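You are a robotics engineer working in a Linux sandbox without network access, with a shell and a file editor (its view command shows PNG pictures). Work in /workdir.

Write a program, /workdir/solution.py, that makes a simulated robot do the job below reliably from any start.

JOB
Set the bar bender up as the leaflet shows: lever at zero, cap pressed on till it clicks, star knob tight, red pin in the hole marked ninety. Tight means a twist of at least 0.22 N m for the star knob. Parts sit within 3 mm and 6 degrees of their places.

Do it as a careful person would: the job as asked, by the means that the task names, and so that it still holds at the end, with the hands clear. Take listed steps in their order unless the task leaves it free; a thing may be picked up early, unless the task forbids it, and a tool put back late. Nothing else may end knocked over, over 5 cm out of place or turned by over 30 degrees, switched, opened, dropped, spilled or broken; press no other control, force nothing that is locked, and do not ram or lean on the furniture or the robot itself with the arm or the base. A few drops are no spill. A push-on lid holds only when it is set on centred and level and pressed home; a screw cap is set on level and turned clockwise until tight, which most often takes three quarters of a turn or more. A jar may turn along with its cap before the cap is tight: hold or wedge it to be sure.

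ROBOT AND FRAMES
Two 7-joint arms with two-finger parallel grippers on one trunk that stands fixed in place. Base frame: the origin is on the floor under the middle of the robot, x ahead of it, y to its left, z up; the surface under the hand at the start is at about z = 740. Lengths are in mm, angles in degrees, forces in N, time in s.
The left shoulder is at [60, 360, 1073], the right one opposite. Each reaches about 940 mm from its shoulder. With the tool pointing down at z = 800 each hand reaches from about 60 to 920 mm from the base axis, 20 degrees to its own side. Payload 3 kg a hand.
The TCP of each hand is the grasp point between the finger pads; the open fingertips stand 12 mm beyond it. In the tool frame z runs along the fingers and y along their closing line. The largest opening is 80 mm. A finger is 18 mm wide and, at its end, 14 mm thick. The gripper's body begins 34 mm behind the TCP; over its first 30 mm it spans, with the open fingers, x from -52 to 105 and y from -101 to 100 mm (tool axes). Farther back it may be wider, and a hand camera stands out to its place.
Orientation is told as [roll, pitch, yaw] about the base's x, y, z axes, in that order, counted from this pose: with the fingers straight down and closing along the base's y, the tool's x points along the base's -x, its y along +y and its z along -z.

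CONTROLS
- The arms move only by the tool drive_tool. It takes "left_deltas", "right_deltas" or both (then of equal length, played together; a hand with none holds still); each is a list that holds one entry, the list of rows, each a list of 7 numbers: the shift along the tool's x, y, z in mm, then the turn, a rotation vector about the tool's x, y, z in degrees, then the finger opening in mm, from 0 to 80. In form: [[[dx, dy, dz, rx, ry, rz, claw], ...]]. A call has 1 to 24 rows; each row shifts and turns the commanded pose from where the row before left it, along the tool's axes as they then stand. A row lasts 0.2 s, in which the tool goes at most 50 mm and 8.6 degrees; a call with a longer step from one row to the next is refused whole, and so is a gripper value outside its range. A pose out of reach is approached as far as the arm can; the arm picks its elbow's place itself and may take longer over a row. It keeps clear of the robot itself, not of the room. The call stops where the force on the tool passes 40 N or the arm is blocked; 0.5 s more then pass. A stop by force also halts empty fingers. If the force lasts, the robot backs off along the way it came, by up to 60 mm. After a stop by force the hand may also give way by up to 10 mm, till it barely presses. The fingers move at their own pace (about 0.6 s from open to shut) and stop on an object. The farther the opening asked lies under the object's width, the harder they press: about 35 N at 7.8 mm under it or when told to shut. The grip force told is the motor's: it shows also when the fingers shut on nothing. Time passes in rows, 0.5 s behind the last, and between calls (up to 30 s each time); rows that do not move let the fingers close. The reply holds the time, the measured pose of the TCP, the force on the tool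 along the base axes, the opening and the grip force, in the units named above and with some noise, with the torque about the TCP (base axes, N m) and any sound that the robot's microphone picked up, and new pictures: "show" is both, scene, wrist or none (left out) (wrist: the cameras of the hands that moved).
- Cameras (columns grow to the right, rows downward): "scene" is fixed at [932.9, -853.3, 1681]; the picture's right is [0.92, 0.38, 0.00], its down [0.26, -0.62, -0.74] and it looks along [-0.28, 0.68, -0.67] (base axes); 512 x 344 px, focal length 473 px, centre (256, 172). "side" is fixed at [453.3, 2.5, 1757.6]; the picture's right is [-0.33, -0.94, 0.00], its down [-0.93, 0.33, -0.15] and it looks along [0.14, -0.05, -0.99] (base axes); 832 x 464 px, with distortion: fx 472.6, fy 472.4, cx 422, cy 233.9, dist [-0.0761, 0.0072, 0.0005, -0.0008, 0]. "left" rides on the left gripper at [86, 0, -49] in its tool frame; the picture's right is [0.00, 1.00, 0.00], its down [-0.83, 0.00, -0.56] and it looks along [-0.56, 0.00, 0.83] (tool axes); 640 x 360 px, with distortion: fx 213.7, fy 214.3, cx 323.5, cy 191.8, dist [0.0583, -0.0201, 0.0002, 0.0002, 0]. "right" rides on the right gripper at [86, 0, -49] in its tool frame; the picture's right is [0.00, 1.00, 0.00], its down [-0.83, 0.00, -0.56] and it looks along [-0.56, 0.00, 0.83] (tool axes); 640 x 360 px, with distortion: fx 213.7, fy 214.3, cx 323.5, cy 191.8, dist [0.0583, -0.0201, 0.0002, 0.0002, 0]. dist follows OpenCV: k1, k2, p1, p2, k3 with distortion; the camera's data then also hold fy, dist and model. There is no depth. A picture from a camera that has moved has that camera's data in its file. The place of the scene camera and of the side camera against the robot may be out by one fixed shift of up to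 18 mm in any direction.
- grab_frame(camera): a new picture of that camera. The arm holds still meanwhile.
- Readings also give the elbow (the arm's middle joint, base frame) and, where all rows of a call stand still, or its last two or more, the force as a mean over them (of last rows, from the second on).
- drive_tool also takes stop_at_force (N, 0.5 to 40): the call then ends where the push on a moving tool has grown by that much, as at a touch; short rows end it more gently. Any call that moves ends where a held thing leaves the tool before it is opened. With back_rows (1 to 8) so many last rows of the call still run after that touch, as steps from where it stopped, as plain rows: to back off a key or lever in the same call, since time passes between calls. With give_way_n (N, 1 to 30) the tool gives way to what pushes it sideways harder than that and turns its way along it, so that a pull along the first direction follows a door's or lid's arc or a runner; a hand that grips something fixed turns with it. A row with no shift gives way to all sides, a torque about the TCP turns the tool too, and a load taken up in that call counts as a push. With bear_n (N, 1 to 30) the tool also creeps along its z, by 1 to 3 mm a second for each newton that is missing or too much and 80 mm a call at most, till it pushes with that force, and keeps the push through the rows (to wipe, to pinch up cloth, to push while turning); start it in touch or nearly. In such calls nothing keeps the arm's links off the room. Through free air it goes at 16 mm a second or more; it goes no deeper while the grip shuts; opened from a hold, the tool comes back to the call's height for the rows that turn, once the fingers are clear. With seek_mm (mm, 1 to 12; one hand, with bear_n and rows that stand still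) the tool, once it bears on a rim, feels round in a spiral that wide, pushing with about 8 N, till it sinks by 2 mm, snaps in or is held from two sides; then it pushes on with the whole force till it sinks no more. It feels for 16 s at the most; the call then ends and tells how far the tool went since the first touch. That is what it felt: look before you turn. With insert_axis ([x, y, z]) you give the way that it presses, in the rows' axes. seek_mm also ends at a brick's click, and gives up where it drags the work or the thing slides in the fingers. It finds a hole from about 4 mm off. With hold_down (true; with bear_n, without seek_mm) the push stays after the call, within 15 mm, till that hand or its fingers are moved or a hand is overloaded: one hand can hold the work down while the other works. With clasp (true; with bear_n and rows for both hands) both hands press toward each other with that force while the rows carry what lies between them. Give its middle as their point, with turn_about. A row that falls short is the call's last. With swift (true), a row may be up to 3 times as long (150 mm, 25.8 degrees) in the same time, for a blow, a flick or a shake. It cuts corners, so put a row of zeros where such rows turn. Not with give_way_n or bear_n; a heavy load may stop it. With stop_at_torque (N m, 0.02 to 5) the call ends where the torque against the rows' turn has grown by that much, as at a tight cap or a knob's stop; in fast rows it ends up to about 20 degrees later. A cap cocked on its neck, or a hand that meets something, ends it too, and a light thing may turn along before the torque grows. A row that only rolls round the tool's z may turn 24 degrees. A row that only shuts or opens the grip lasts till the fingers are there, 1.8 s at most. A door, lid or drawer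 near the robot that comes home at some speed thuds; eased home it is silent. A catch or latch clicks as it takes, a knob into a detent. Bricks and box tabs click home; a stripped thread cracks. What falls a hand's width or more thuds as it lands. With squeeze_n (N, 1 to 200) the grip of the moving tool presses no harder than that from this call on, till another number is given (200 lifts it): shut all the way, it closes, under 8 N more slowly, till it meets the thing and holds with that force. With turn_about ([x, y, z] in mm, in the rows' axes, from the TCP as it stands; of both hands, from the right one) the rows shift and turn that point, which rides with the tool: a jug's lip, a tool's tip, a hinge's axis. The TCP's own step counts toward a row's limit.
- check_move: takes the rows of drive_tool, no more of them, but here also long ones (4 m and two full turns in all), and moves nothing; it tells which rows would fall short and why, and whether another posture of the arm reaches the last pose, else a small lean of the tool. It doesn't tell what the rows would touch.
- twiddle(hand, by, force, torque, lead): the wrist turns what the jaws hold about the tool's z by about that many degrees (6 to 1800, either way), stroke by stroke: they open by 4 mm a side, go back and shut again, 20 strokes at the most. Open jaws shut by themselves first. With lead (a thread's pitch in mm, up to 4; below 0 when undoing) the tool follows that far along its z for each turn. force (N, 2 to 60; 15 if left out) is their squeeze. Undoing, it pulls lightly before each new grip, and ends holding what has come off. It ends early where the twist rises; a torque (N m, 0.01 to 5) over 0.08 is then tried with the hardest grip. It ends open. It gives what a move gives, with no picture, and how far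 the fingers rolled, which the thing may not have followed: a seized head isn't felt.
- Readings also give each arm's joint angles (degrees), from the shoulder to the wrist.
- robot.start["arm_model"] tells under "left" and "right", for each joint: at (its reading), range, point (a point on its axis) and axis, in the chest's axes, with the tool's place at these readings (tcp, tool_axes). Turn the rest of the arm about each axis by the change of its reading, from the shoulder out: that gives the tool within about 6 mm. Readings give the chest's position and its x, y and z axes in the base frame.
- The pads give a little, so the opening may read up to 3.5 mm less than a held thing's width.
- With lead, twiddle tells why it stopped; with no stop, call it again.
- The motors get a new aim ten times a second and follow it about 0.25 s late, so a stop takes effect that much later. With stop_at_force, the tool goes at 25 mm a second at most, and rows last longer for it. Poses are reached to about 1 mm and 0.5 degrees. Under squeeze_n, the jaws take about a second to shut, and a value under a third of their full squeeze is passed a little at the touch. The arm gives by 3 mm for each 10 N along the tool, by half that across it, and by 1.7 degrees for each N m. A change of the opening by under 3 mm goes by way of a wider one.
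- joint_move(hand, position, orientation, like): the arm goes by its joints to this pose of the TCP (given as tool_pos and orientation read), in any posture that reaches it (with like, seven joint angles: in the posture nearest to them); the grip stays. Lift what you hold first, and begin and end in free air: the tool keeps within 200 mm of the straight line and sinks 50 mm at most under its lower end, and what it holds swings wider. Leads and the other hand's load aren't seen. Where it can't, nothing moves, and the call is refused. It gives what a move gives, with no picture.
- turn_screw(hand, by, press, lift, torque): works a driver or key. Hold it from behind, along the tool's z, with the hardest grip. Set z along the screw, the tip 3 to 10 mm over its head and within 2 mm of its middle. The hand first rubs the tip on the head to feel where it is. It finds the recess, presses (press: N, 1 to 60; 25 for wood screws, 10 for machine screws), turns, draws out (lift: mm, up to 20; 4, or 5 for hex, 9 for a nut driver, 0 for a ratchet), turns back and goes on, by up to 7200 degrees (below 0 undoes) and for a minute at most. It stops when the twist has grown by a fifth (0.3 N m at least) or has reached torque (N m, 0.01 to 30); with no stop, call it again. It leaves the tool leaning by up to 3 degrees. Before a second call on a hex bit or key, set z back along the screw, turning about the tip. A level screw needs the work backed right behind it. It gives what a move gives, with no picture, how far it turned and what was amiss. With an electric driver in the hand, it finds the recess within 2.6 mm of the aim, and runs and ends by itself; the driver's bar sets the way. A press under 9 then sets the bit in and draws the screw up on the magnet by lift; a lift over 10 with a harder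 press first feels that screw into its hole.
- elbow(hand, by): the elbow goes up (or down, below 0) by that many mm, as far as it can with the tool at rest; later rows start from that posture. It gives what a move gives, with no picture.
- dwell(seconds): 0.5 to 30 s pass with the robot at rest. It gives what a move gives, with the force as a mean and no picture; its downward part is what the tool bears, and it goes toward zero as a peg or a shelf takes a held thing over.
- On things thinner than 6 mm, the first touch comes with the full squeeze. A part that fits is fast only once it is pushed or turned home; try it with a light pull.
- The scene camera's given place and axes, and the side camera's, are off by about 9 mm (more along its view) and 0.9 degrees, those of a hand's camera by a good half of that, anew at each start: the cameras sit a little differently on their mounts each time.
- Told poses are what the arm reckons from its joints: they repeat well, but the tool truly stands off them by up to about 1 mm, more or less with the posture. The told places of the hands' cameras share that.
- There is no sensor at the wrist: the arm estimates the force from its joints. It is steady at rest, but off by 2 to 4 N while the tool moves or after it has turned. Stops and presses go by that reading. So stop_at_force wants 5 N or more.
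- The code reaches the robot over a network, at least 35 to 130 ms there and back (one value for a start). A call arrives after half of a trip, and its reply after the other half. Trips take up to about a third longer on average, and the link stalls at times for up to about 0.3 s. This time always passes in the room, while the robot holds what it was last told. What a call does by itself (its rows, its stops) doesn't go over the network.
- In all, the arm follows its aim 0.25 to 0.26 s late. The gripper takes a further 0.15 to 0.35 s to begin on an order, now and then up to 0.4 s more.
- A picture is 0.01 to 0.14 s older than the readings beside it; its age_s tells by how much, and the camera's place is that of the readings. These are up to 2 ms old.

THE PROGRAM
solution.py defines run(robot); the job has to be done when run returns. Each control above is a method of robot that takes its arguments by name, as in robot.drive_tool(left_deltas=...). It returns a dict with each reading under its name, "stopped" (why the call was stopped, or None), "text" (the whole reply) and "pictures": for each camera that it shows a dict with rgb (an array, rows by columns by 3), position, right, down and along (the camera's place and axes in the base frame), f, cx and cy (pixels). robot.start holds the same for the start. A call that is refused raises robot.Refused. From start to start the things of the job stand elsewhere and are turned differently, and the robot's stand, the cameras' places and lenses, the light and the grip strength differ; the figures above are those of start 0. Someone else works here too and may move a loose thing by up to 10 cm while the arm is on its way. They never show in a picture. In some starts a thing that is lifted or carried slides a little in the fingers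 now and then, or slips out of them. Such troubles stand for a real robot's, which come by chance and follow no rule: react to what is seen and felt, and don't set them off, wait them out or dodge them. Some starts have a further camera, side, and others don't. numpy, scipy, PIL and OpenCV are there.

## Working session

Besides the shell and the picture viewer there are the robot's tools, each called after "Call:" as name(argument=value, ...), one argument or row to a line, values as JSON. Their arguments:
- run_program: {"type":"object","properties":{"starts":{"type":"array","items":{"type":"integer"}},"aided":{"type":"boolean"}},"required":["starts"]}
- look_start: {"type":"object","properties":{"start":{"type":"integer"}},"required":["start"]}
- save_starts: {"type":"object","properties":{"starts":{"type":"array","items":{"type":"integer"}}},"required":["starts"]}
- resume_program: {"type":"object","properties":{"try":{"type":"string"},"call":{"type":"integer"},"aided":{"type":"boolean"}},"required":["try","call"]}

Start 0 reads:
clock: 0.0
left_tool_pos: [568.0, 304.6, 1071.8]
left_orientation: [0.0, 0.0, 0.1]
left_ft_force: [0.0, 0.0, 0.0]
left_torque: [0.0, 0.0, 0.0]
left_gripper_width: 79.9
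left_gripper_force: 0.0
left_joint angles: [2.9, -6.2, 3.3, 125.7, 0.4, 60.5, 6.0]
left_elbow: [108.0, 353.2, 1395.9]
right_tool_pos: [468.4, -234.8, 1097.0]
right_orientation: [0.0, 0.0, 0.0]
right_ft_force: [0.0, 0.0, 0.0]
right_torque: [0.0, 0.0, 0.0]
right_gripper_width: 79.9
right_gripper_force: 0.1
right_joint angles: [9.0, -22.3, 7.4, 137.9, 3.1, 64.3, 14.4]
right_elbow: [14.9, -355.9, 1396.1]
chest position: [-0.1, -0.2, 1073.0]
chest axes: [[1.0, 0.0004, 0.0], [-0.0004, 1.0, 0.0], [0.0, 0.0, 1.0]]
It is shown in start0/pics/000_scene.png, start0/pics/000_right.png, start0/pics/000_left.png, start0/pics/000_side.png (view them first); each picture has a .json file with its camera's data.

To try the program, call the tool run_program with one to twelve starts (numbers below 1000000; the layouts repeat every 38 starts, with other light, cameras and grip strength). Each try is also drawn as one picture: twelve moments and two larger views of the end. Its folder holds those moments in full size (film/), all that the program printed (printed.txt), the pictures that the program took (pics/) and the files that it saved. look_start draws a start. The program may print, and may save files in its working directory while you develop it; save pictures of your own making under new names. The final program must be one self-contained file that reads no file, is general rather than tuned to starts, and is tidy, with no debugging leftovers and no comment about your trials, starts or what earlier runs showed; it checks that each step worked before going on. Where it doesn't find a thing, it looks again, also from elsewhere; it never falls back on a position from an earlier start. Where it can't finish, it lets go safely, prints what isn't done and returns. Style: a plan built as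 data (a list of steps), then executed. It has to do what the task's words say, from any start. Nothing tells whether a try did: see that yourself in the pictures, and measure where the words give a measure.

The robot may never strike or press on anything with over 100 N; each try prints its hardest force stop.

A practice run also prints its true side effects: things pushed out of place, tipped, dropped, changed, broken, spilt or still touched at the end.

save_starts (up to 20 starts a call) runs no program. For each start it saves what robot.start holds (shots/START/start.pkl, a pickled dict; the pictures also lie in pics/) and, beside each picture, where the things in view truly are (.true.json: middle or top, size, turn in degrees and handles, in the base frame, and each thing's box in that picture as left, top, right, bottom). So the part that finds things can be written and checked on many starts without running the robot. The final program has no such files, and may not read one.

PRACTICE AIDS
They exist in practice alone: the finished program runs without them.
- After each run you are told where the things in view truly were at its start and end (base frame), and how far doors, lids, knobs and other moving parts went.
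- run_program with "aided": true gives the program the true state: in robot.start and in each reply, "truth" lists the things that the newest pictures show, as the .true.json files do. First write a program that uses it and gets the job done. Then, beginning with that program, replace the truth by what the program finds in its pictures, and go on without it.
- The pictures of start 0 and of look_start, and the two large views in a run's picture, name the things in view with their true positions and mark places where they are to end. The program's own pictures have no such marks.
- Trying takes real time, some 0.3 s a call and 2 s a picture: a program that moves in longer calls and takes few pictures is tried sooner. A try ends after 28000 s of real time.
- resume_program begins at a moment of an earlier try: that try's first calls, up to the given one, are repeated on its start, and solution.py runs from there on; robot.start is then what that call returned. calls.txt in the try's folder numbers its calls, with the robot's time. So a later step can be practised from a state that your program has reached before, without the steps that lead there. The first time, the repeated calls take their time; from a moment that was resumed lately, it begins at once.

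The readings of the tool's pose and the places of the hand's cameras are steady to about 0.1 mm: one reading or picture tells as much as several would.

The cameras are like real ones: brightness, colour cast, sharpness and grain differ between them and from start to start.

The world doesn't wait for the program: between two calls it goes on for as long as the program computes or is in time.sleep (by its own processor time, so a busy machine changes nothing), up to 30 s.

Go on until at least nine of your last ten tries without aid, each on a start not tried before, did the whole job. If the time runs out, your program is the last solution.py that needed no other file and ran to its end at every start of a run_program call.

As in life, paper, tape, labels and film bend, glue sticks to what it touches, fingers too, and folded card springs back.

```bash
cd /workdir; ls -laR . | head -60; cat start0/pics/*.json; nproc; free -g
```

```text
.:
total 16
drwxr-xr-x  4 agent agent 4096 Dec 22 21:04 .
drwxr-xr-x 22 root  root  4096 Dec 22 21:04 ..
drwxr-xr-x  2 agent agent 4096 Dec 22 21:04 pics
drwxr-xr-x  3 agent agent 4096 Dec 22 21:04 start0

./pics:
total 8
drwxr-xr-x 2 agent agent 4096 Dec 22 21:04 .
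drwxr-xr-x 4 agent agent 4096 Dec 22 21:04 ..

./start0:
total 12
drwxr-xr-x 3 agent agent 4096 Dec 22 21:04 .
drwxr-xr-x 4 agent agent 4096 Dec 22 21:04 ..
drwxr-xr-x 2 agent agent 4096 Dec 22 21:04 pics

./start0/pics:
total 1508
drwxr-xr-x 2 agent agent   4096 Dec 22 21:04 .
drwxr-xr-x 3 agent agent   4096 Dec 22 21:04 ..
-rw-r--r-- 1 agent agent    271 Jan  1  1970 000_left.json
-rw-r--r-- 1 agent agent 346528 Jan  1  1970 000_left.png
-rw-r--r-- 1 agent agent    272 Jan  1  1970 000_right.json
-rw-r--r-- 1 agent agent 246913 Jan  1  1970 000_right.png
-rw-r--r-- 1 agent agent    196 Jan  1  1970 000_scene.json
-rw-r--r-- 1 agent agent 321477 Jan  1  1970 000_scene.png
-rw-r--r-- 1 agent agent    273 Jan  1  1970 000_side.json
-rw-r--r-- 1 agent agent 597515 Jan  1  1970 000_side.png
{"position": [480.7, 304.9, 1120.6], "right": [-0.0007, 1.0, 0.0002], "down": [0.8273, 0.0004, 0.5618], "along": [0.5618, 0.0005, -0.8273], "f": 213.7, "cx": 323.5, "cy": 191.8, "fy": 214.3, "dist": [0.0583, -0.0201, 0.0002, 0.0002, 0], "model": "radial", "age_s": 0.116}{"position": [382.6, -235.4, 1146.0], "right": [-0.0005, 1.0, 0.0002], "down": [0.8274, 0.0003, 0.5617], "along": [0.5617, 0.0005, -0.8274], "f": 213.7, "cx": 323.5, "cy": 191.8, "fy": 214.3, "dist": [0.0583, -0.0201, 0.0002, 0.0002, 0], "model": "radial", "age_s": 0.108}{"position": [932.9, -853.3, 1681.0], "right": [0.9232, 0.3844, 0.0], "down": [0.2594, -0.6228, -0.7381], "along": [-0.2837, 0.6814, -0.6747], "f": 472.6, "cx": 256.0, "cy": 172.0, "age_s": 0.108}{"position": [453.3, 2.5, 1757.6], "right": [-0.3288, -0.9444, 0.0], "down": [-0.9335, 0.325, -0.1516], "along": [0.1432, -0.0499, -0.9884], "f": 472.6, "cx": 422.0, "cy": 233.9, "fy": 472.4, "dist": [-0.0761, 0.0072, 0.0005, -0.0008, 0], "model": "radial", "age_s":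 0.112}2
               total        used        free      shared  buff/cache   available
Mem:               3           0           3           0           0           3
Swap:              0           0           0
```

View /workdir/start0/pics/000_scene.png

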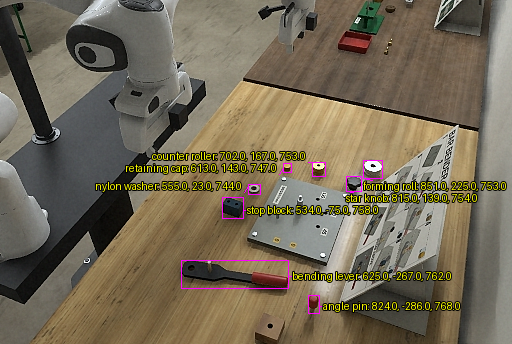

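View /workdir/start0/pics/000_side.png

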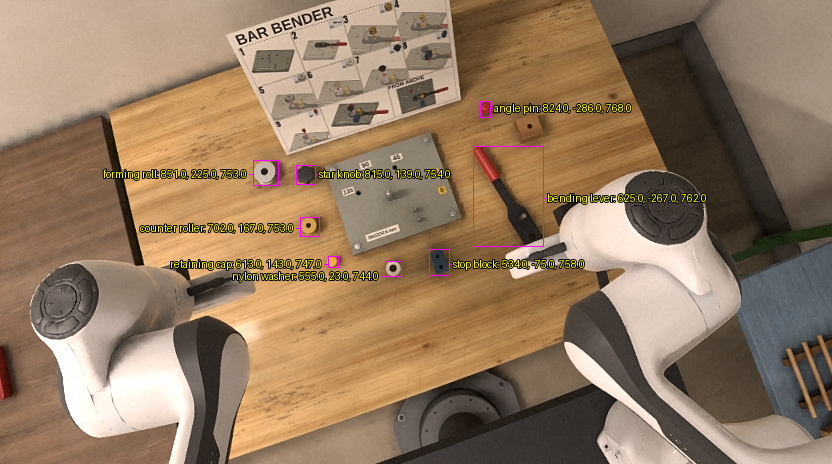

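View /workdir/start0/pics/000_left.png

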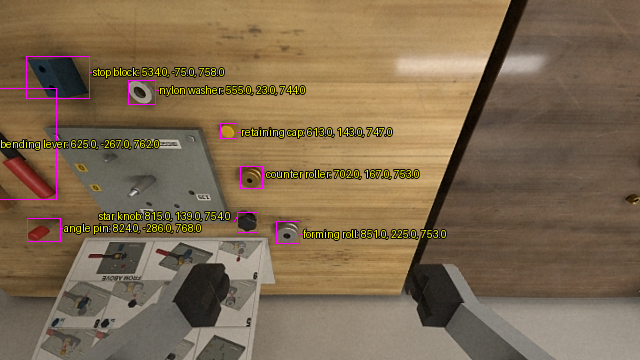

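View /workdir/start0/pics/000_right.png

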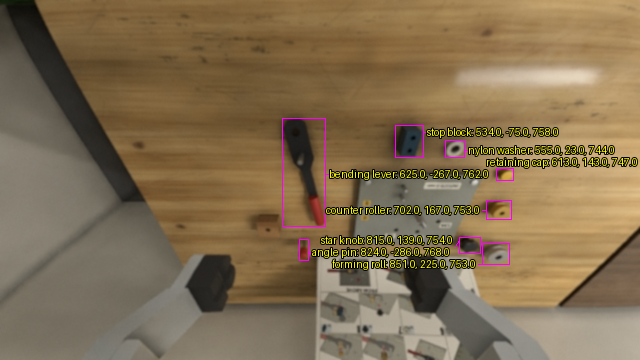

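Call:
save_starts(
  starts=[0,1,2,3,4,5,6,7,8,9,10,11,12,13,14,15,16,17,18,19],
)

```text
shots/0: start.pkl, pics/000_scene.true.json, pics/000_right.true.json, pics/000_left.true.json, pics/000_side.true.json
shots/1: start.pkl, pics/000_scene.true.json, pics/000_right.true.json, pics/000_left.true.json, pics/000_side.true.json
shots/2: start.pkl, pics/000_scene.true.json, pics/000_right.true.json, pics/000_left.true.json, pics/000_side.true.json
shots/3: start.pkl, pics/000_scene.true.json, pics/000_right.true.json, pics/000_left.true.json, pics/000_side.true.json
shots/4: start.pkl, pics/000_scene.true.json, pics/000_right.true.json, pics/000_left.true.json, pics/000_side.true.json
shots/5: start.pkl, pics/000_scene.true.json, pics/000_right.true.json, pics/000_left.true.json, pics/000_side.true.json
shots/6: start.pkl, pics/000_scene.true.json, pics/000_right.true.json, pics/000_left.true.json, pics/000_side.true.json
shots/7: start.pkl, pics/000_scene.true.json, pics/000_right.true.json, pics/000_left.true.json, pics/000_side.true.json
shots/8: start.pkl, pics/000_scene.true.json, pics/000_right.true.json, pics/000_left.true.json, pics/000_side.true.json
shots/9: start.pkl, pics/000_scene.true.json, pics/000_right.true.json, pics/000_left.true.json, pics/000_side.true.json
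shots/10: start.pkl, pics/000_scene.true.json, pics/000_right.true.json, pics/000_left.true.json, pics/000_side.true.json
shots/11: start.pkl, pics/000_scene.true.json, pics/000_right.true.json, pics/000_left.true.json, pics/000_side.true.json
shots/12: start.pkl, pics/000_scene.true.json, pics/000_right.true.json, pics/000_left.true.json, pics/000_side.true.json
shots/13: start.pkl, pics/000_scene.true.json, pics/000_right.true.json, pics/000_left.true.json, pics/000_side.true.json
shots/14: start.pkl, pics/000_scene.true.json, pics/000_right.true.json, pics/000_left.true.json, pics/000_side.true.json
shots/15: start.pkl, pics/000_scene.true.json, pics/000_right.true.json, pics/000_left.true.json, pics/000_side.true.json
shots/16: start.pkl, pics/000_scene.true.json, pics/000_right.true.json, pics/000_left.true.json, pics/000_side.true.json
shots/17: start.pkl, pics/000_scene.true.json, pics/000_right.true.json, pics/000_left.true.json, pics/000_side.true.json
shots/18: start.pkl, pics/000_scene.true.json, pics/000_right.true.json, pics/000_left.true.json, pics/000_side.true.json
shots/19: start.pkl, pics/000_scene.true.json, pics/000_right.true.json, pics/000_left.true.json, pics/000_side.true.json
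```

```bash
cd /workdir; ls -la shots/0 shots/0/pics; cat shots/0/pics/000_side.true.json; echo; python3 -c "
import pickle
d=pickle.load(open('shots/0/start.pkl','rb'))
for k,v in d.items():
    if k=='pictures':
        for c,p in v.items():
            print(c,{kk:(vv if kk!='rgb' else vv.shape) for kk,vv in p.items()})
    else: print(k,repr(v))
"; python3 -V; pip list 2>/dev/null
```

```text
shots/0:
total 3016
drwxr-xr-x  3 agent agent    4096 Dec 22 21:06 .
drwxr-xr-x 22 agent agent    4096 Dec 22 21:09 ..
drwxr-xr-x  2 agent agent    4096 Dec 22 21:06 pics
-rw-r--r--  1 agent agent 3074271 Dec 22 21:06 start.pkl

shots/0/pics:
total 1528
drwxr-xr-x 2 agent agent   4096 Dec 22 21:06 .
drwxr-xr-x 3 agent agent   4096 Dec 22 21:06 ..
-rw-r--r-- 1 agent agent    271 Jan  1  1970 000_left.json
-rw-r--r-- 1 agent agent 353785 Jan  1  1970 000_left.png
-rw-r--r-- 1 agent agent   1383 Jan  1  1970 000_left.true.json
-rw-r--r-- 1 agent agent    272 Jan  1  1970 000_right.json
-rw-r--r-- 1 agent agent 244565 Jan  1  1970 000_right.png
-rw-r--r-- 1 agent agent   1392 Jan  1  1970 000_right.true.json
-rw-r--r-- 1 agent agent    196 Jan  1  1970 000_scene.json
-rw-r--r-- 1 agent agent 314794 Jan  1  1970 000_scene.png
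-rw-r--r-- 1 agent agent   1392 Jan  1  1970 000_scene.true.json
-rw-r--r-- 1 agent agent    273 Jan  1  1970 000_side.json
-rw-r--r-- 1 agent agent 606085 Jan  1  1970 000_side.png
-rw-r--r-- 1 agent agent   1392 Jan  1  1970 000_side.true.json
{"time_s": 0.0, "things": [{"name": "bending lever", "centre": [625.0, -267.0, 762.0], "size": [257.0, 44.0, 45.0], "yaw": 11.0, "tilt": 0, "foot_top_z": [740.0, 785.0], "box": [473, 146, 543, 246]}, {"name": "counter roller", "centre": [702.0, 167.0, 753.0], "size": [36.0, 36.0, 26.0], "yaw": -43.0, "tilt": 0, "foot_top_z": [740.0, 766.0], "box": [300, 217, 319, 236]}, {"name": "forming roll", "centre": [851.0, 225.0, 753.0], "size": [50.0, 50.0, 26.0], "yaw": -112.0, "tilt": 0, "foot_top_z": [740.0, 766.0], "box": [253, 160, 278, 185]}, {"name": "nylon washer", "centre": [555.0, 23.0, 744.0], "size": [32.0, 32.0, 9.0], "yaw": -157.0, "tilt": 0, "foot_top_z": [740.0, 749.0], "box": [385, 261, 401, 276]}, {"name": "stop block", "centre": [534.0, -75.0, 758.0], "size": [28.0, 48.0, 36.0], "yaw": 88.0, "tilt": 0, "foot_top_z": [740.0, 776.0], "box": [429, 249, 449, 275]}, {"name": "angle pin", "centre": [824.0, -286.0, 768.0], "size": [22.0, 22.0, 56.0], "yaw": -168.0, "tilt": 0, "foot_top_z": [740.0, 796.0], "box": [480, 101, 490, 117]}, {"name": "retaining cap", "centre": [613.0, 143.0, 747.0], "size": [22.0, 22.0, 15.0], "yaw": 89.0, "tilt": 0, "foot_top_z": [740.0, 755.0], "box": [328, 256, 338, 267]}, {"name": "star knob", "centre": [815.0, 139.0, 754.0], "size": [40.0, 40.0, 28.0], "yaw": -99.0, "tilt": 0, "foot_top_z": [740.0, 768.0], "box": [296, 165, 315, 184]}]}
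stopped None
text 'clock: 0.0\nleft_tool_pos: [568.0, 304.6, 1071.8]\nleft_orientation: [0.0, 0.0, 0.1]\nleft_ft_force: [0.0, 0.0, 0.0]\nleft_torque: [0.0, 0.0, 0.0]\nleft_gripper_width: 79.9\nleft_gripper_force: 0.0\nleft_joint angles: [2.9, -6.2, 3.3, 125.7, 0.4, 60.5, 6.0]\nleft_elbow: [108.0, 353.2, 1395.9]\nright_tool_pos: [468.4, -234.8, 1097.0]\nright_orientation: [0.0, 0.0, 0.0]\nright_ft_force: [0.0, 0.0, 0.0]\nright_torque: [0.0, 0.0, 0.0]\nright_gripper_width: 79.9\nright_gripper_force: 0.1\nright_joint angles: [9.0, -22.3, 7.4, 137.9, 3.1, 64.3, 14.4]\nright_elbow: [14.9, -355.9, 1396.1]\nchest position: [-0.1, -0.2, 1073.0]\nchest axes: [[1.0, 0.0004, 0.0], [-0.0004, 1.0, 0.0], [0.0, 0.0, 1.0]]'
clock 0.0
left_tool_pos [568.0, 304.6, 1071.8]
left_orientation [0.0, 0.0, 0.1]
left_ft_force [0.0, 0.0, 0.0]
left_torque [0.0, 0.0, 0.0]
left_gripper_width 79.9
left_gripper_force 0.0
left_joint angles [2.9, -6.2, 3.3, 125.7, 0.4, 60.5, 6.0]
left_elbow [108.0, 353.2, 1395.9]
right_tool_pos [468.4, -234.8, 1097.0]
right_orientation [0.0, 0.0, 0.0]
right_ft_force [0.0, 0.0, 0.0]
right_torque [0.0, 0.0, 0.0]
right_gripper_width 79.9
right_gripper_force 0.1
right_joint angles [9.0, -22.3, 7.4, 137.9, 3.1, 64.3, 14.4]
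right_elbow [14.9, -355.9, 1396.1]
chest position [-0.1, -0.2, 1073.0]
chest axes [[1.0, 0.0004, 0.0], [-0.0004, 1.0, 0.0], [0.0, 0.0, 1.0]]
scene {'position': array([ 932.9, -853.3, 1681. ]), 'right': array([0.9232, 0.3844, 0.    ]), 'down': array([ 0.2594, -0.6228, -0.7381]), 'along': array([-0.2837,  0.6814, -0.6747]), 'f': 472.6, 'cx': 256.0, 'cy': 172.0, 'age_s': 0.108, 'rgb': (344, 512, 3)}
right {'position': array([ 382.6, -235.4, 1146. ]), 'right': array([-5.e-04,  1.e+00,  2.e-04]), 'down': array([8.274e-01, 3.000e-04, 5.617e-01]), 'along': array([ 5.617e-01,  5.000e-04, -8.274e-01]), 'f': 213.7, 'cx': 323.5, 'cy': 191.8, 'fy': 214.3, 'dist': array([ 0.0583, -0.0201,  0.0002,  0.0002,  0.    ]), 'model': 'radial', 'age_s': 0.108, 'rgb': (360, 640, 3)}
left {'position': array([ 480.7,  304.9, 1120.6]), 'right': array([-7.e-04,  1.e+00,  2.e-04]), 'down': array([8.273e-01, 4.000e-04, 5.618e-01]), 'along': array([ 5.618e-01,  5.000e-04, -8.273e-01]), 'f': 213.7, 'cx': 323.5, 'cy': 191.8, 'fy': 214.3, 'dist': array([ 0.0583, -0.0201,  0.0002,  0.0002,  0.    ]), 'model': 'radial', 'age_s': 0.116, 'rgb': (360, 640, 3)}
side {'position': array([ 453.3,    2.5, 1757.6]), 'right': array([-0.3288, -0.9444,  0.    ]), 'down': array([-0.9335,  0.325 , -0.1516]), 'along': array([ 0.1432, -0.0499, -0.9884]), 'f': 472.6, 'cx': 422.0, 'cy': 233.9, 'fy': 472.4, 'dist': array([-0.0761,  0.0072,  0.0005, -0.0008,  0.    ]), 'model': 'radial', 'age_s': 0.112, 'rgb': (464, 832, 3)}
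arm_model {'left': {'at': [2.9, -6.15, 3.26, 125.65, 0.4, 60.5, 5.98], 'range': [[-164.0, 164.0], [-99.0, 99.0], [-164.0, 164.0], [6.0, 174.0], [-164.0, 164.0], [-33.0, 179.0], [-209.0, 119.0]], 'point': [[60.0, 360.0, 0.0], [60.0, 360.0, 0.0], [26.2, 361.7, 314.2], [107.7, 352.9, 323.0], [480.5, 313.5, 205.7], [480.5, 313.5, 205.7], [568.0, 304.4, 98.7]], 'axis': [[0.0, 0.0, -1.0], [0.0506, 0.9987, 0.0], [0.1071, -0.0054, -0.9942], [0.1069, 0.9943, 0.0061], [-0.8656, 0.0901, 0.4925], [0.1035, 0.9946, 0.0001], [0.0001, -0.0001, 1.0]], 'slides': [False, False, False, False, False, False, False], 'tcp': [568.0, 304.4, -1.3], 'tool_axes': [[-1.0, -0.0007, 0.0001], [-0.0007, 1.0, 0.0001], [-0.0001, 0.0001, -1.0]]}, 'right': {'at': [8.97, -22.34, 7.37, 137.92, 3.1, 64.3, 14.44], 'range': [[-164.0, 164.0], [-99.0, 99.0], [-164.0, 164.0], [6.0, 174.0], [-164.0, 164.0], [-33.0, 179.0], [-209.0, 119.0]], 'point': [[60.0, -360.0, 0.0], [60.0, -360.0, 0.0], [-58.6, -378.7, 292.3], [14.5, -356.5, 323.4], [383.0, -256.9, 231.0], [383.0, -256.9, 231.0], [468.2, -235.0, 124.0]], 'axis': [[0.0, 0.0, 1.0], [-0.1559, 0.9878, 0.0], [-0.3754, -0.0593, 0.925], [-0.2719, 0.9611, -0.0488], [0.8725, 0.2248, -0.4339], [-0.2495, 0.9684, -0.0001], [-0.0003, -0.0001, -1.0]], 'slides': [False, False, False, False, False, False, False], 'tcp': [468.2, -235.0, 24.0], 'tool_axes': [[-1.0, -0.0001, 0.0003], [-0.0001, 1.0, -0.0001], [-0.0003, -0.0001, -1.0]]}}
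Python 3.13.15
```

```bash
cd /workdir; python3 -c "
import cv2,numpy,scipy,PIL
print(cv2.__version__,numpy.__version__,scipy.__version__,PIL.__version__)
import importlib
for m in ['matplotlib','sklearn','torch','skimage','numba','mujoco','jax']:
    print(m, importlib.util.find_spec(m) is not None)
"; which gcc g++ cc
cat > summ.py <<'E'
import pickle,json,glob,sys
for s in sorted(int(p.split('/')[1]) for p in glob.glob('shots/*')):
    d=pickle.load(open(f'shots/{s}/start.pkl','rb'))
    T={}
    for f in glob.glob(f'shots/{s}/pics/*.true.json'):
        for t in json.load(open(f))['things']: T[t['name']]=t
    print(s,list(d['pictures']),d['left_tool_pos'],d['right_tool_pos'],d['chest position'], d['left_orientation'], d['right_orientation'])
    for c,p in d['pictures'].items(): print('     ',c,p['position'],p['along'],p['f'],p['rgb'].shape)
    for n,t in sorted(T.items()): print('   ',n,t['centre'],t['size'],t['yaw'],t['tilt'],t['foot_top_z'])
E
python3 summ.py | head -90
```

```text
4.12.0 2.3.5 1.16.1 12.3.0
matplotlib False
sklearn False
torch False
skimage False
numba False
mujoco True
jax False
0 ['scene', 'right', 'left', 'side'] [568.0, 304.6, 1071.8] [468.4, -234.8, 1097.0] [-0.1, -0.2, 1073.0] [0.0, 0.0, 0.1] [0.0, 0.0, 0.0]
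      scene [ 932.9 -853.3 1681. ] [-0.2837  0.6814 -0.6747] 472.6 (344, 512, 3)
      right [ 382.6 -235.4 1146. ] [ 5.617e-01  5.000e-04 -8.274e-01] 213.7 (360, 640, 3)
      left [ 480.7  304.9 1120.6] [ 5.618e-01  5.000e-04 -8.273e-01] 213.7 (360, 640, 3)
      side [ 453.3    2.5 1757.6] [ 0.1432 -0.0499 -0.9884] 472.6 (464, 832, 3)
    angle pin [824.0, -286.0, 768.0] [22.0, 22.0, 56.0] -168.0 0 [740.0, 796.0]
    bending lever [625.0, -267.0, 762.0] [257.0, 44.0, 45.0] 11.0 0 [740.0, 785.0]
    counter roller [702.0, 167.0, 753.0] [36.0, 36.0, 26.0] -43.0 0 [740.0, 766.0]
    forming roll [851.0, 225.0, 753.0] [50.0, 50.0, 26.0] -112.0 0 [740.0, 766.0]
    nylon washer [555.0, 23.0, 744.0] [32.0, 32.0, 9.0] -157.0 0 [740.0, 749.0]
    retaining cap [613.0, 143.0, 747.0] [22.0, 22.0, 15.0] 89.0 0 [740.0, 755.0]
    star knob [815.0, 139.0, 754.0] [40.0, 40.0, 28.0] -99.0 0 [740.0, 768.0]
    stop block [534.0, -75.0, 758.0] [28.0, 48.0, 36.0] 88.0 0 [740.0, 776.0]
1 ['scene', 'right', 'left', 'side'] [610.1, 319.0, 1033.0] [532.0, -120.3, 1058.2] [0.3, -0.1, 1072.8] [0.0, 0.0, 0.1] [0.0, 0.1, 0.0]
      scene [ 921.7  771.  1533.7] [-0.3344 -0.6158 -0.7135] 394.8 (344, 512, 3)
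      right [ 446.3 -120.9 1107.6] [ 5.626e-01  1.000e-04 -8.267e-01] 213.7 (360, 640, 3)
      left [ 522.8  320.  1082.3] [ 0.5633  0.001  -0.8262] 213.7 (360, 640, 3)
      side [ 388.4 -775.8 1204.9] [ 0.1576  0.9092 -0.3854] 562.1 (464, 832, 3)
    angle pin [914.0, -173.0, 768.0] [22.0, 22.0, 56.0] 114.0 0 [740.0, 796.0]
    bending lever [606.0, -128.0, 762.0] [257.0, 44.0, 45.0] 5.0 0 [740.0, 785.0]
    counter roller [479.0, 1.0, 753.0] [36.0, 36.0, 26.0] -171.0 0 [740.0, 766.0]
    forming roll [465.0, 229.0, 753.0] [50.0, 50.0, 26.0] 21.0 0 [740.0, 766.0]
    leaflet [930.0, 156.0, 873.0] [420.0, 193.0, 265.0] -88.0 0 [740.0, 1005.0]
    nylon washer [490.0, 315.0, 744.0] [32.0, 32.0, 9.0] 9.0 0 [740.0, 749.0]
    pin block [705.0, -270.0, 755.0] [50.0, 50.0, 30.0] -90.0 0 [740.0, 770.0]
    retaining cap [572.0, 396.0, 747.0] [22.0, 22.0, 15.0] 36.0 0 [740.0, 755.0]
    star knob [684.0, 488.0, 754.0] [40.0, 40.0, 28.0] -136.0 0 [740.0, 768.0]
    stop block [427.0, -244.0, 758.0] [28.0, 48.0, 36.0] 116.0 0 [740.0, 776.0]
2 ['scene', 'right', 'left', 'side'] [573.2, 121.8, 1035.0] [594.1, -335.2, 1081.4] [-0.0, 0.1, 1072.9] [0.0, 0.0, 0.0] [0.0, 0.0, 0.1]
      scene [ 880.5 -651.4 1505.6] [-0.347   0.5893 -0.7296] 361.1 (344, 512, 3)
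      right [ 508.6 -335.2 1130.5] [ 0.563   0.0013 -0.8264] 213.7 (360, 640, 3)
      left [ 486.2  120.3 1084. ] [ 0.5624  0.0018 -0.8269] 213.7 (360, 640, 3)
      side [ 407.1 -492.  2036.9] [ 0.1319  0.3027 -0.9439] 585.9 (464, 832, 3)
    angle pin [844.0, -328.0, 768.0] [22.0, 22.0, 56.0] 75.0 0 [740.0, 796.0]
    bending lever [603.0, -276.0, 762.0] [257.0, 44.0, 45.0] -25.0 0 [740.0, 785.0]
    counter roller [733.0, 127.0, 753.0] [36.0, 36.0, 26.0] -22.0 0 [740.0, 766.0]
    forming roll [657.0, 133.0, 753.0] [50.0, 50.0, 26.0] 32.0 0 [740.0, 766.0]
    nylon washer [755.0, 285.0, 744.0] [32.0, 32.0, 9.0] 18.0 0 [740.0, 749.0]
    pin block [755.0, -420.0, 755.0] [50.0, 50.0, 30.0] -90.0 0 [740.0, 770.0]
    retaining cap [613.0, 291.0, 747.0] [22.0, 22.0, 15.0] 161.0 0 [740.0, 755.0]
    star knob [791.0, 58.0, 755.0] [40.0, 40.0, 28.0] -101.0 4 [739.0, 770.0]
    stop block [674.0, -398.0, 758.0] [28.0, 48.0, 36.0] 77.0 0 [740.0, 776.0]
3 ['scene', 'right', 'left', 'side'] [505.3, 156.1, 1064.7] [563.5, -281.5, 1037.9] [-0.1, -0.0, 1073.1] [0.0, -0.1, -0.1] [0.0, 0.0, 0.1]
      scene [ 412.3  616.2 1571.4] [ 0.1172 -0.6432 -0.7567] 371.0 (344, 512, 3)
      right [ 478.3 -281.6 1087. ] [ 0.5625  0.     -0.8267] 213.7 (360, 640, 3)
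      left [ 418.5  154.9 1113.7] [ 0.5632 -0.0009 -0.8263] 213.7 (360, 640, 3)
      side [ 875.6  -65.  1757.1] [-0.3091  0.0221 -0.9508] 578.4 (464, 832, 3)
    angle pin [828.0, -263.0, 768.0] [22.0, 22.0, 56.0] 100.0 0 [740.0, 796.0]
    bending lever [602.0, -209.0, 762.0] [257.0, 44.0, 45.0] 14.0 0 [740.0, 785.0]
    counter roller [516.0, -82.0, 753.0] [36.0, 36.0, 26.0] -50.0 0 [740.0, 766.0]
    forming roll [466.0, 290.0, 753.0] [50.0, 50.0, 26.0] -134.0 0 [740.0, 766.0]
    nylon washer [594.0, 322.0, 744.0] [32.0, 32.0, 9.0] 59.0 0 [740.0, 749.0]
    pin block [705.0, -320.0, 755.0] [50.0, 50.0, 30.0] -90.0 0 [740.0, 770.0]
    retaining cap [591.0, 193.0, 747.0] [22.0, 22.0, 15.0] 25.0 0 [740.0, 755.0]
    star knob [699.0, 241.0, 754.0] [40.0, 40.0, 28.0] -171.0 0 [740.0, 768.0]
    stop block [794.0, -319.0, 758.0] [28.0, 48.0, 36.0] -15.0 0 [740.0, 776.0]
4 ['scene', 'right', 'left', 'side'] [516.1, 236.1, 1109.5] [540.1, -190.6, 1091.1] [0.0, 0.0, 1073.0] [0.0, 0.0, 0.0] [0.0, 0.1, 0.0]
      scene [ 740.8  490.7 1660.2] [-0.0614 -0.5148 -0.8551] 401.8 (344, 512, 3)
      right [ 453.6 -190.3 1140.2] [ 5.625e-01 -4.000e-04 -8.268e-01] 213.7 (360, 640, 3)
      left [ 430.8  236.5 1158.6] [ 0.5625 -0.0013 -0.8268] 213.7 (360, 640, 3)
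      side [ 487.1  -65.3 1821. ] [ 0.174   0.0412 -0.9839] 393.9 (464, 832, 3)
    angle pin [865.0, -311.0, 768.0] [22.0, 22.0, 56.0] -165.0 0 [740.0, 796.0]
    bending lever [822.0, -235.0, 762.0] [257.0, 44.0, 45.0] -3.0 0 [740.0, 785.0]
    counter roller [528.0, 260.0, 753.0] [36.0, 36.0, 26.0] 91.0 0 [740.0, 766.0]
    forming roll [464.0, 94.0, 753.0] [50.0, 50.0, 26.0] 24.0 0 [740.0, 766.0]
    nylon washer [604.0, 202.0, 744.0] [32.0, 32.0, 9.0] -144.0 0 [740.0, 749.0]
    pin block [755.0, -320.0, 755.0] [50.0, 50.0, 30.0] -90.0 0 [740.0, 770.0]
    retaining cap [667.0, 299.0, 747.0] [22.0, 22.0, 15.0] 15.0 0 [740.0, 755.0]
    star knob [817.0, 216.0, 754.0] [40.0, 40.0, 28.0] -163.0 0 [740.0, 768.0]
    stop block [734.0, -160.0, 758.0] [28.0, 48.0, 36.0] -53.0 0 [740.0, 776.0]
5 ['scene', 'right', 'left', 'side'] [570.5, 151.3, 1054.7] [474.3, -249.0, 1011.5] [0.1, -0.1, 1072.8] [0.0, 0.0, 0.1] [0.0, 0.0, 0.0]
      scene [ 481.5 -787.2 1341.7] [ 0.2105  0.8042 -0.5558] 399.7 (344, 512, 3)
      right [ 387.5 -248.7 1060.7] [ 5.624e-01 -6.000e-04 -8.268e-01] 213.7 (360, 640, 3)
      left [ 485.9  151.7 1103.8] [ 5.614e-01 -4.000e-04 -8.275e-01] 213.7 (360, 640, 3)
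      side [ 481.8 -165.1 1783.9] [ 0.1109  0.1753 -0.9783] 529.3 (464, 832, 3)
    angle pin [760.0, -414.0, 768.0] [22.0, 22.0, 56.0] -82.0 0 [740.0, 796.0]
    bending lever [618.0, -184.0, 762.0] [257.0, 44.0, 45.0] -66.0 0 [740.0, 785.0]
    counter roller [728.0, 345.0, 753.0] [36.0, 36.0, 26.0] -103.0 0 [740.0, 766.0]
    forming roll [599.0, 43.0, 753.0] [50.0, 50.0, 26.0] 76.0 0 [740.0, 766.0]
    nylon washer [588.0, 281.0, 744.0] [32.0, 32.0, 9.0] 172.0 0 [740.0, 749.0]
    pin block [805.0, -320.0, 755.0] [50.0, 50.0, 30.0] -90.0 0 [740.0, 770.0]
    retaining cap [520.0, 240.0, 747.0] [22.0, 22.0, 15.0] -20.0 0 [740.0, 755.0]
    star knob [792.0, 262.0, 754.0] [40.0, 40.0, 28.0] 147.0 0 [740.0, 768.0]
    stop block [646.0, -377.0, 758.0] [28.0, 48.0, 36.0] 48.0 0 [740.0, 776.0]
6 ['scene', 'right', 'left', 'side'] [458.2, 252.4, 1048.2] [544.8, -110.6, 1046.5] [0.1, 0.0, 1073.1] [0.0, -0.1, 0.0] [0.0, 0.0, 0.1]
      scene [ 483.7  944.5 1407.5] [ 0.0493 -0.8149 -0.5775] 417.3 (344, 512, 3)
      right [ 459.4 -110.9 1096. ] [ 5.634e-01  7.000e-04 -8.262e-01] 213.7 (360, 640, 3)
      left [ 370.9  252.4 1097.1] [ 0.5656  0.001  -0.8247] 213.7 (360, 640, 3)
      side [ 783.5  138.8 1867.8] [-0.2654 -0.0556 -0.9625] 460.5 (464, 832, 3)
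    angle pin [831.0, -311.0, 768.0] [22.0, 22.0, 56.0] -176.0 0 [740.0, 796.0]which: no gcc in (/usr/local/sbin:/usr/local/bin:/usr/sbin:/usr/bin:/sbin:/bin)
which: no g++ in (/usr/local/sbin:/usr/local/bin:/usr/sbin:/usr/bin:/sbin:/bin)
which: no cc in (/usr/local/sbin:/usr/local/bin:/usr/sbin:/usr/bin:/sbin:/bin)
Traceback (most recent call last):
  File "/workdir/summ.py", line 9, in <module>
    for n,t in sorted(T.items()): print('   ',n,t['centre'],t['size'],t['yaw'],t['tilt'],t['foot_top_z'])
                                  ~~~~~^^^^^^^^^^^^^^^^^^^^^^^^^^^^^^^^^^^^^^^^^^^^^^^^^^^^^^^^^^^^^^^^^^
BrokenPipeError: [Errno 32] Broken pipe
```

```bash
cd /workdir; mkdir -p v; python3 -c "
import cv2,numpy as np
for k in range(2):
    ims=[cv2.imread(f'shots/{s}/pics/000_side.png') for s in range(k*6,k*6+6)]
    ims=[cv2.resize(i,(832,464)) for i in ims]
    cv2.imwrite(f'v/side{k}.jpg',np.vstack([np.hstack(ims[i:i+2]) for i in (0,2,4)]))
"
```

```text
(no output)
```

View /workdir/v/side0.jpg

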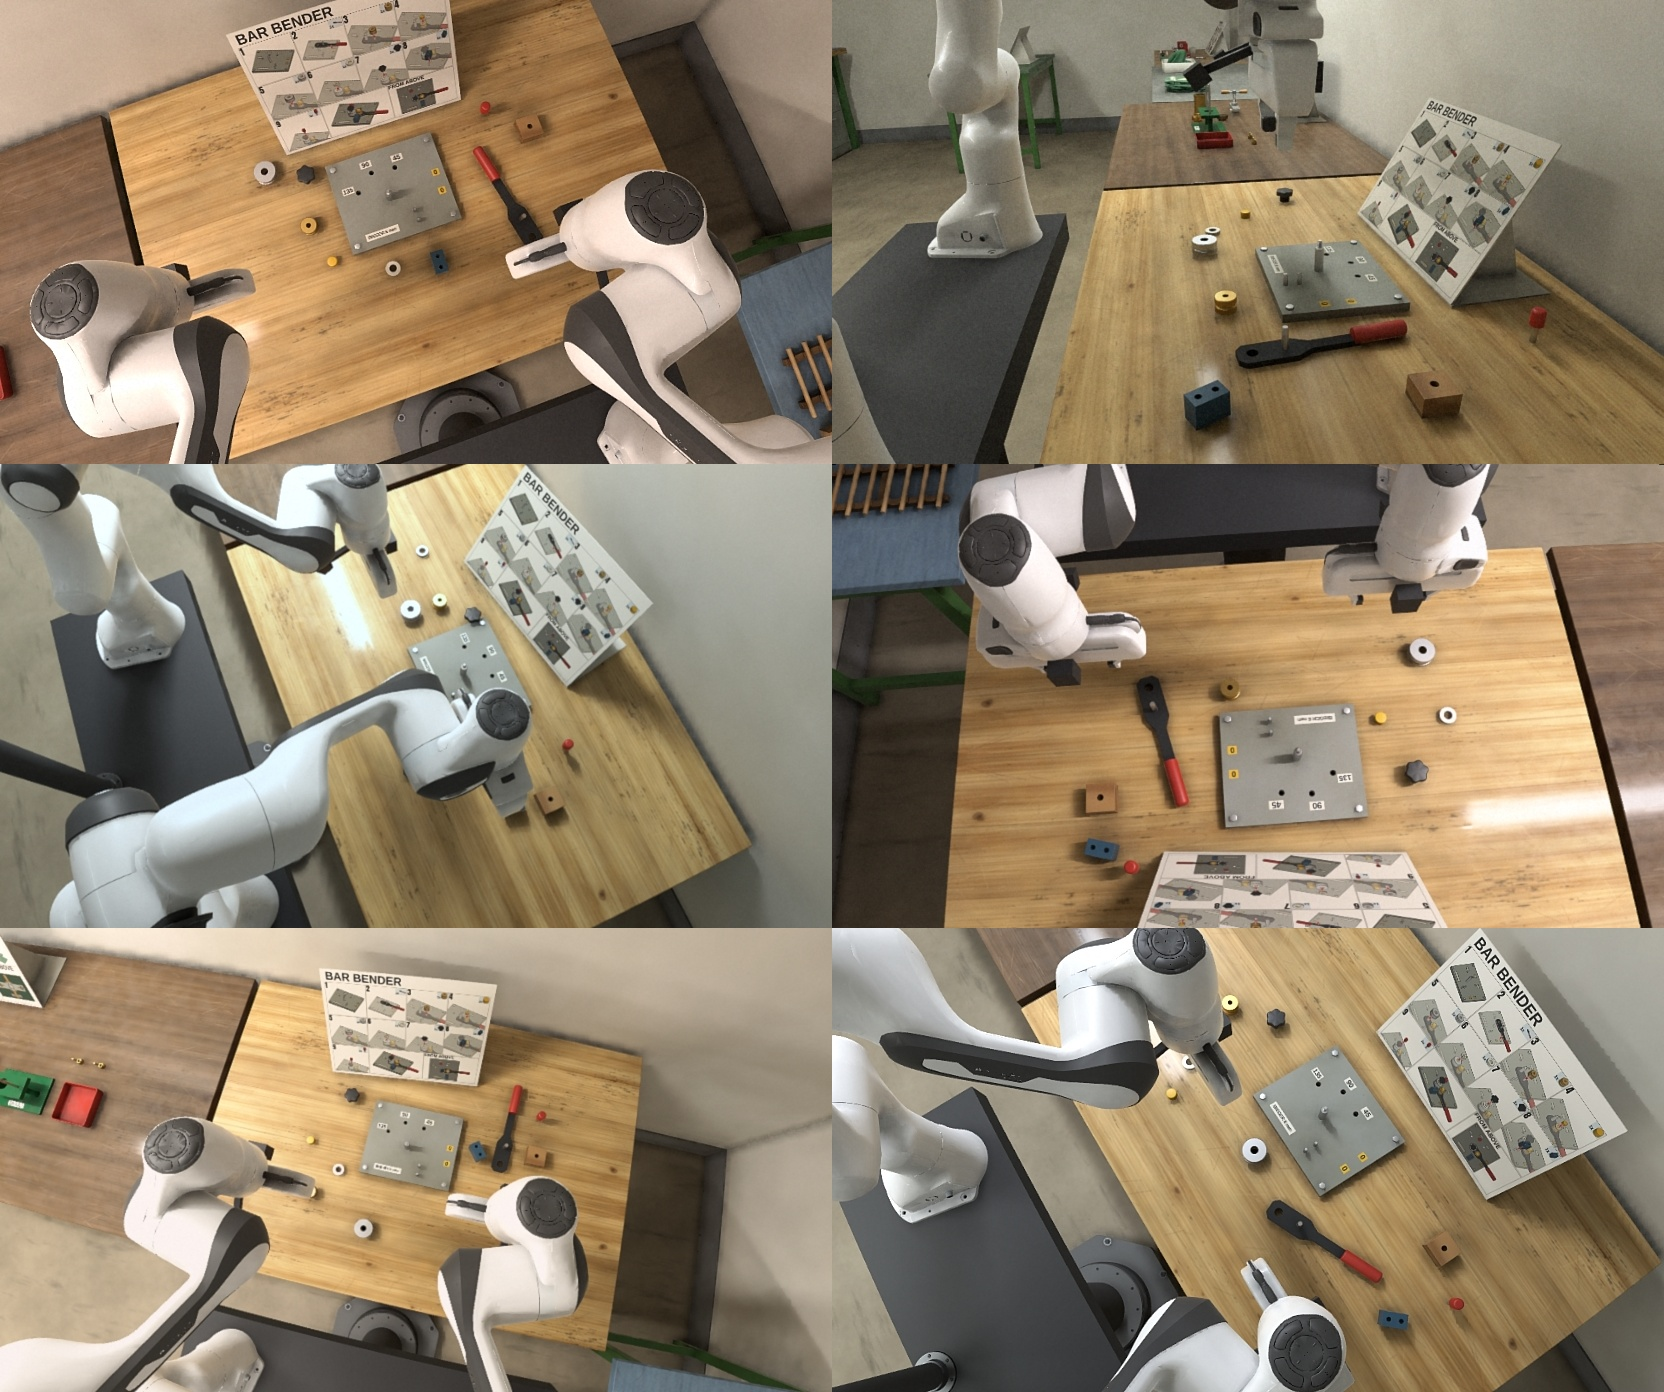

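```bash
cd /workdir; python3 summ.py | grep -v '^      ' | awk '/^[0-9]/{print $1,$2,$3,$4,$5} /leaflet|pin block|lever|angle pin/{print}' | cut -c1-100 | tail -70
mkdir -p dev; cat > dev/base.py <<'E'
import numpy as np, cv2, pickle, time
from scipy.spatial.transform import Rotation as Rot
R0=np.diag([-1.,1.,-1.])
def rmat(rpy): return Rot.from_euler('xyz',rpy,degrees=True).as_matrix()@R0
def rpy(R): return Rot.from_matrix(R@R0.T).as_euler('xyz',degrees=True)
CAM=np.array([86.,0,-49.]); LOOK=np.array([-0.5625,0,0.8268])
class Bot:
    def __init__(s,robot): s.r=robot; s.last=robot.start; s.n=0
    def pos(s,h): return np.array(s.last[h+'_tool_pos'],float)
    def R(s,h): return rmat(s.last[h+'_orientation'])
    def w(s,h): return s.last[h+'_gripper_width']
    def rows(s,h,p,R,claw,step=45,astep=8):
        p0,Ra=s.pos(h),s.R(h); rv=Rot.from_matrix(Ra.T@R).as_rotvec(degrees=True); d=np.array(p,float)-p0
        n=int(max(1,np.ceil(np.linalg.norm(d)/step),np.ceil(np.linalg.norm(rv)/astep)))
        out=[]
        for i in range(n):
            Ri=Ra@Rot.from_rotvec(rv*i/n,degrees=True).as_matrix()
            out.append([*map(float,Ri.T@d/n),*map(float,rv/n),float(claw)])
        return out
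    def drive(s,h,rows,**k):
        for i in range(0,len(rows),24):
            s.last=s.r.drive_tool(**{h+'_deltas':[rows[i:i+24]]},**k)
            if s.last['stopped']: print('STOP',s.last['stopped']); break
        return s.last
    def go(s,h,p,R,claw=80,step=45,**k):
        r=s.drive(h,s.rows(h,p,R,claw,step),**k)
        print('go',h,np.round(p,1),np.round(rpy(R),1),'->',s.pos(h),s.last[h+'_orientation'],'F',s.last[h+'_ft_force'],'w',s.w(h),'t',s.last['clock'])
        return r
    def grab(s,cam,name):
        r=s.r.grab_frame(camera=cam)
        d=dict(r); d['hand']={k:v for k,v in s.last.items() if k not in('pictures',)}
        pickle.dump(d,open(f'{s.n:03d}_{name}.pkl','wb')); s.n+=1
        return r
    def view(s,h,target,dist,R,name):
        c=np.array(target,float)-dist*(R@LOOK)
        s.go(h,c-R@CAM,R); return s.grab(h,name)
E
cat > dev/e1.py <<'E'
def run(robot):
    b=Bot(robot)
    print(robot.start.get('truth'))
    R=rmat([0,-28,2])
    k=0
    for v in (0.72,0.45,0.2):
        for y in ((280,156,40) if k%2==0 else (40,156,280)):
            t=[836+134*v-(y-156)*0.035,y,740+265*v]
            r=b.view('left',t,145,R,f'leaf')
        k+=1
    print(r['text'], r.keys())
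    print(b.last['text'], b.last.keys())
    b.view('left',[900,156,873],260,R,'leafall')
E
cat dev/base.py dev/e1.py > solution.py
```

```text
    pin block [755.0, -420.0, 755.0] [50.0, 50.0, 30.0] -90.0 0 [740.0, 770.0]
3 ['scene', 'right', 'left', 'side']
    angle pin [828.0, -263.0, 768.0] [22.0, 22.0, 56.0] 100.0 0 [740.0, 796.0]
    bending lever [602.0, -209.0, 762.0] [257.0, 44.0, 45.0] 14.0 0 [740.0, 785.0]
    pin block [705.0, -320.0, 755.0] [50.0, 50.0, 30.0] -90.0 0 [740.0, 770.0]
4 ['scene', 'right', 'left', 'side']
    angle pin [865.0, -311.0, 768.0] [22.0, 22.0, 56.0] -165.0 0 [740.0, 796.0]
    bending lever [822.0, -235.0, 762.0] [257.0, 44.0, 45.0] -3.0 0 [740.0, 785.0]
    pin block [755.0, -320.0, 755.0] [50.0, 50.0, 30.0] -90.0 0 [740.0, 770.0]
5 ['scene', 'right', 'left', 'side']
    angle pin [760.0, -414.0, 768.0] [22.0, 22.0, 56.0] -82.0 0 [740.0, 796.0]
    bending lever [618.0, -184.0, 762.0] [257.0, 44.0, 45.0] -66.0 0 [740.0, 785.0]
    pin block [805.0, -320.0, 755.0] [50.0, 50.0, 30.0] -90.0 0 [740.0, 770.0]
6 ['scene', 'right', 'left', 'side']
    angle pin [831.0, -311.0, 768.0] [22.0, 22.0, 56.0] -176.0 0 [740.0, 796.0]
    bending lever [684.0, -143.0, 762.0] [257.0, 44.0, 45.0] -25.0 0 [740.0, 785.0]
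    pin block [705.0, -270.0, 755.0] [50.0, 50.0, 30.0] -90.0 0 [740.0, 770.0]
7 ['scene', 'right', 'left', 'side']
    angle pin [660.0, -243.0, 768.0] [22.0, 22.0, 56.0] -173.0 0 [740.0, 796.0]
    bending lever [761.0, -186.0, 762.0] [257.0, 44.0, 45.0] -3.0 0 [740.0, 785.0]
    pin block [805.0, -320.0, 755.0] [50.0, 50.0, 30.0] -90.0 0 [740.0, 770.0]
8 ['scene', 'right', 'left', 'side']
    angle pin [731.0, -475.0, 768.0] [22.0, 22.0, 56.0] 128.0 0 [740.0, 796.0]
    bending lever [745.0, -282.0, 762.0] [257.0, 44.0, 45.0] -5.0 0 [740.0, 785.0]
    pin block [705.0, -370.0, 755.0] [50.0, 50.0, 30.0] -90.0 0 [740.0, 770.0]
9 ['scene', 'right', 'left', 'side']
    angle pin [687.0, -305.0, 768.0] [22.0, 22.0, 56.0] -5.0 0 [740.0, 796.0]
    bending lever [606.0, -213.0, 762.0] [257.0, 44.0, 45.0] -4.0 0 [740.0, 785.0]
    pin block [755.0, -320.0, 755.0] [50.0, 50.0, 30.0] -90.0 0 [740.0, 770.0]
10 ['scene', 'right', 'left', 'side']
    angle pin [767.0, -345.0, 768.0] [22.0, 22.0, 56.0] -164.0 0 [740.0, 796.0]
    bending lever [533.0, -221.0, 762.0] [257.0, 44.0, 45.0] 7.0 0 [740.0, 785.0]
    pin block [705.0, -370.0, 755.0] [50.0, 50.0, 30.0] -90.0 0 [740.0, 770.0]
11 ['scene', 'right', 'left', 'side']
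    angle pin [863.0, -168.0, 768.0] [22.0, 22.0, 56.0] 163.0 0 [740.0, 796.0]
    bending lever [798.0, -70.0, 762.0] [257.0, 44.0, 45.0] -6.0 0 [740.0, 785.0]
    pin block [805.0, -220.0, 755.0] [50.0, 50.0, 30.0] -90.0 0 [740.0, 770.0]
12 ['scene', 'right', 'left', 'side']
    angle pin [643.0, -274.0, 768.0] [22.0, 22.0, 56.0] -167.0 0 [740.0, 796.0]
    bending lever [577.0, -94.0, 762.0] [257.0, 44.0, 45.0] 1.0 0 [740.0, 785.0]
    pin block [705.0, -220.0, 755.0] [50.0, 50.0, 30.0] -90.0 0 [740.0, 770.0]
13 ['scene', 'right', 'left', 'side']
    angle pin [730.0, -362.0, 768.0] [22.0, 22.0, 56.0] 56.0 0 [740.0, 796.0]
    bending lever [629.0, -223.0, 762.0] [257.0, 44.0, 45.0] 6.0 0 [740.0, 785.0]
    pin block [805.0, -320.0, 755.0] [50.0, 50.0, 30.0] -90.0 0 [740.0, 770.0]
14 ['scene', 'right', 'left', 'side']
    angle pin [790.0, -365.0, 768.0] [22.0, 22.0, 56.0] 64.0 0 [740.0, 796.0]
    bending lever [626.0, -324.0, 762.0] [257.0, 44.0, 45.0] -6.0 0 [740.0, 785.0]
    pin block [755.0, -420.0, 755.0] [50.0, 50.0, 30.0] -90.0 0 [740.0, 770.0]
15 ['scene', 'right', 'left', 'side']
    angle pin [826.0, -278.0, 768.0] [22.0, 22.0, 56.0] 39.0 0 [740.0, 796.0]
    bending lever [760.0, -155.0, 762.0] [257.0, 44.0, 45.0] 25.0 0 [740.0, 785.0]
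    pin block [794.0, -285.0, 755.0] [50.0, 50.0, 30.0] -95.0 0 [740.0, 770.0]
16 ['scene', 'right', 'left', 'side']
    angle pin [642.0, -553.0, 768.0] [22.0, 22.0, 56.0] -137.0 0 [740.0, 796.0]
    bending lever [648.0, -325.0, 762.0] [257.0, 44.0, 45.0] 1.0 0 [740.0, 785.0]
    leaflet [889.0, -21.0, 873.0] [420.0, 193.0, 265.0] -86.0 0 [740.0, 1005.0]
    pin block [705.0, -420.0, 755.0] [50.0, 50.0, 30.0] -90.0 0 [740.0, 770.0]
17 ['scene', 'right', 'left', 'side']
    angle pin [790.0, -271.0, 768.0] [22.0, 22.0, 56.0] 36.0 0 [740.0, 796.0]
    bending lever [620.0, -174.0, 762.0] [257.0, 44.0, 45.0] 0.0 0 [740.0, 785.0]
    pin block [705.0, -270.0, 755.0] [50.0, 50.0, 30.0] -90.0 0 [740.0, 770.0]
18 ['scene', 'right', 'left', 'side']
    angle pin [836.0, -216.0, 768.0] [22.0, 22.0, 56.0] -42.0 0 [740.0, 796.0]
    bending lever [673.0, -145.0, 762.0] [257.0, 44.0, 45.0] 5.0 0 [740.0, 785.0]
    pin block [755.0, -270.0, 755.0] [50.0, 50.0, 30.0] -90.0 0 [740.0, 770.0]
19 ['scene', 'right', 'left', 'side']
    angle pin [840.0, -328.0, 768.0] [22.0, 22.0, 56.0] -106.0 0 [740.0, 796.0]
    bending lever [569.0, -270.0, 762.0] [257.0, 44.0, 45.0] 3.0 0 [740.0, 785.0]
    pin block [705.0, -370.0, 755.0] [50.0, 50.0, 30.0] -90.0 0 [740.0, 770.0]
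```

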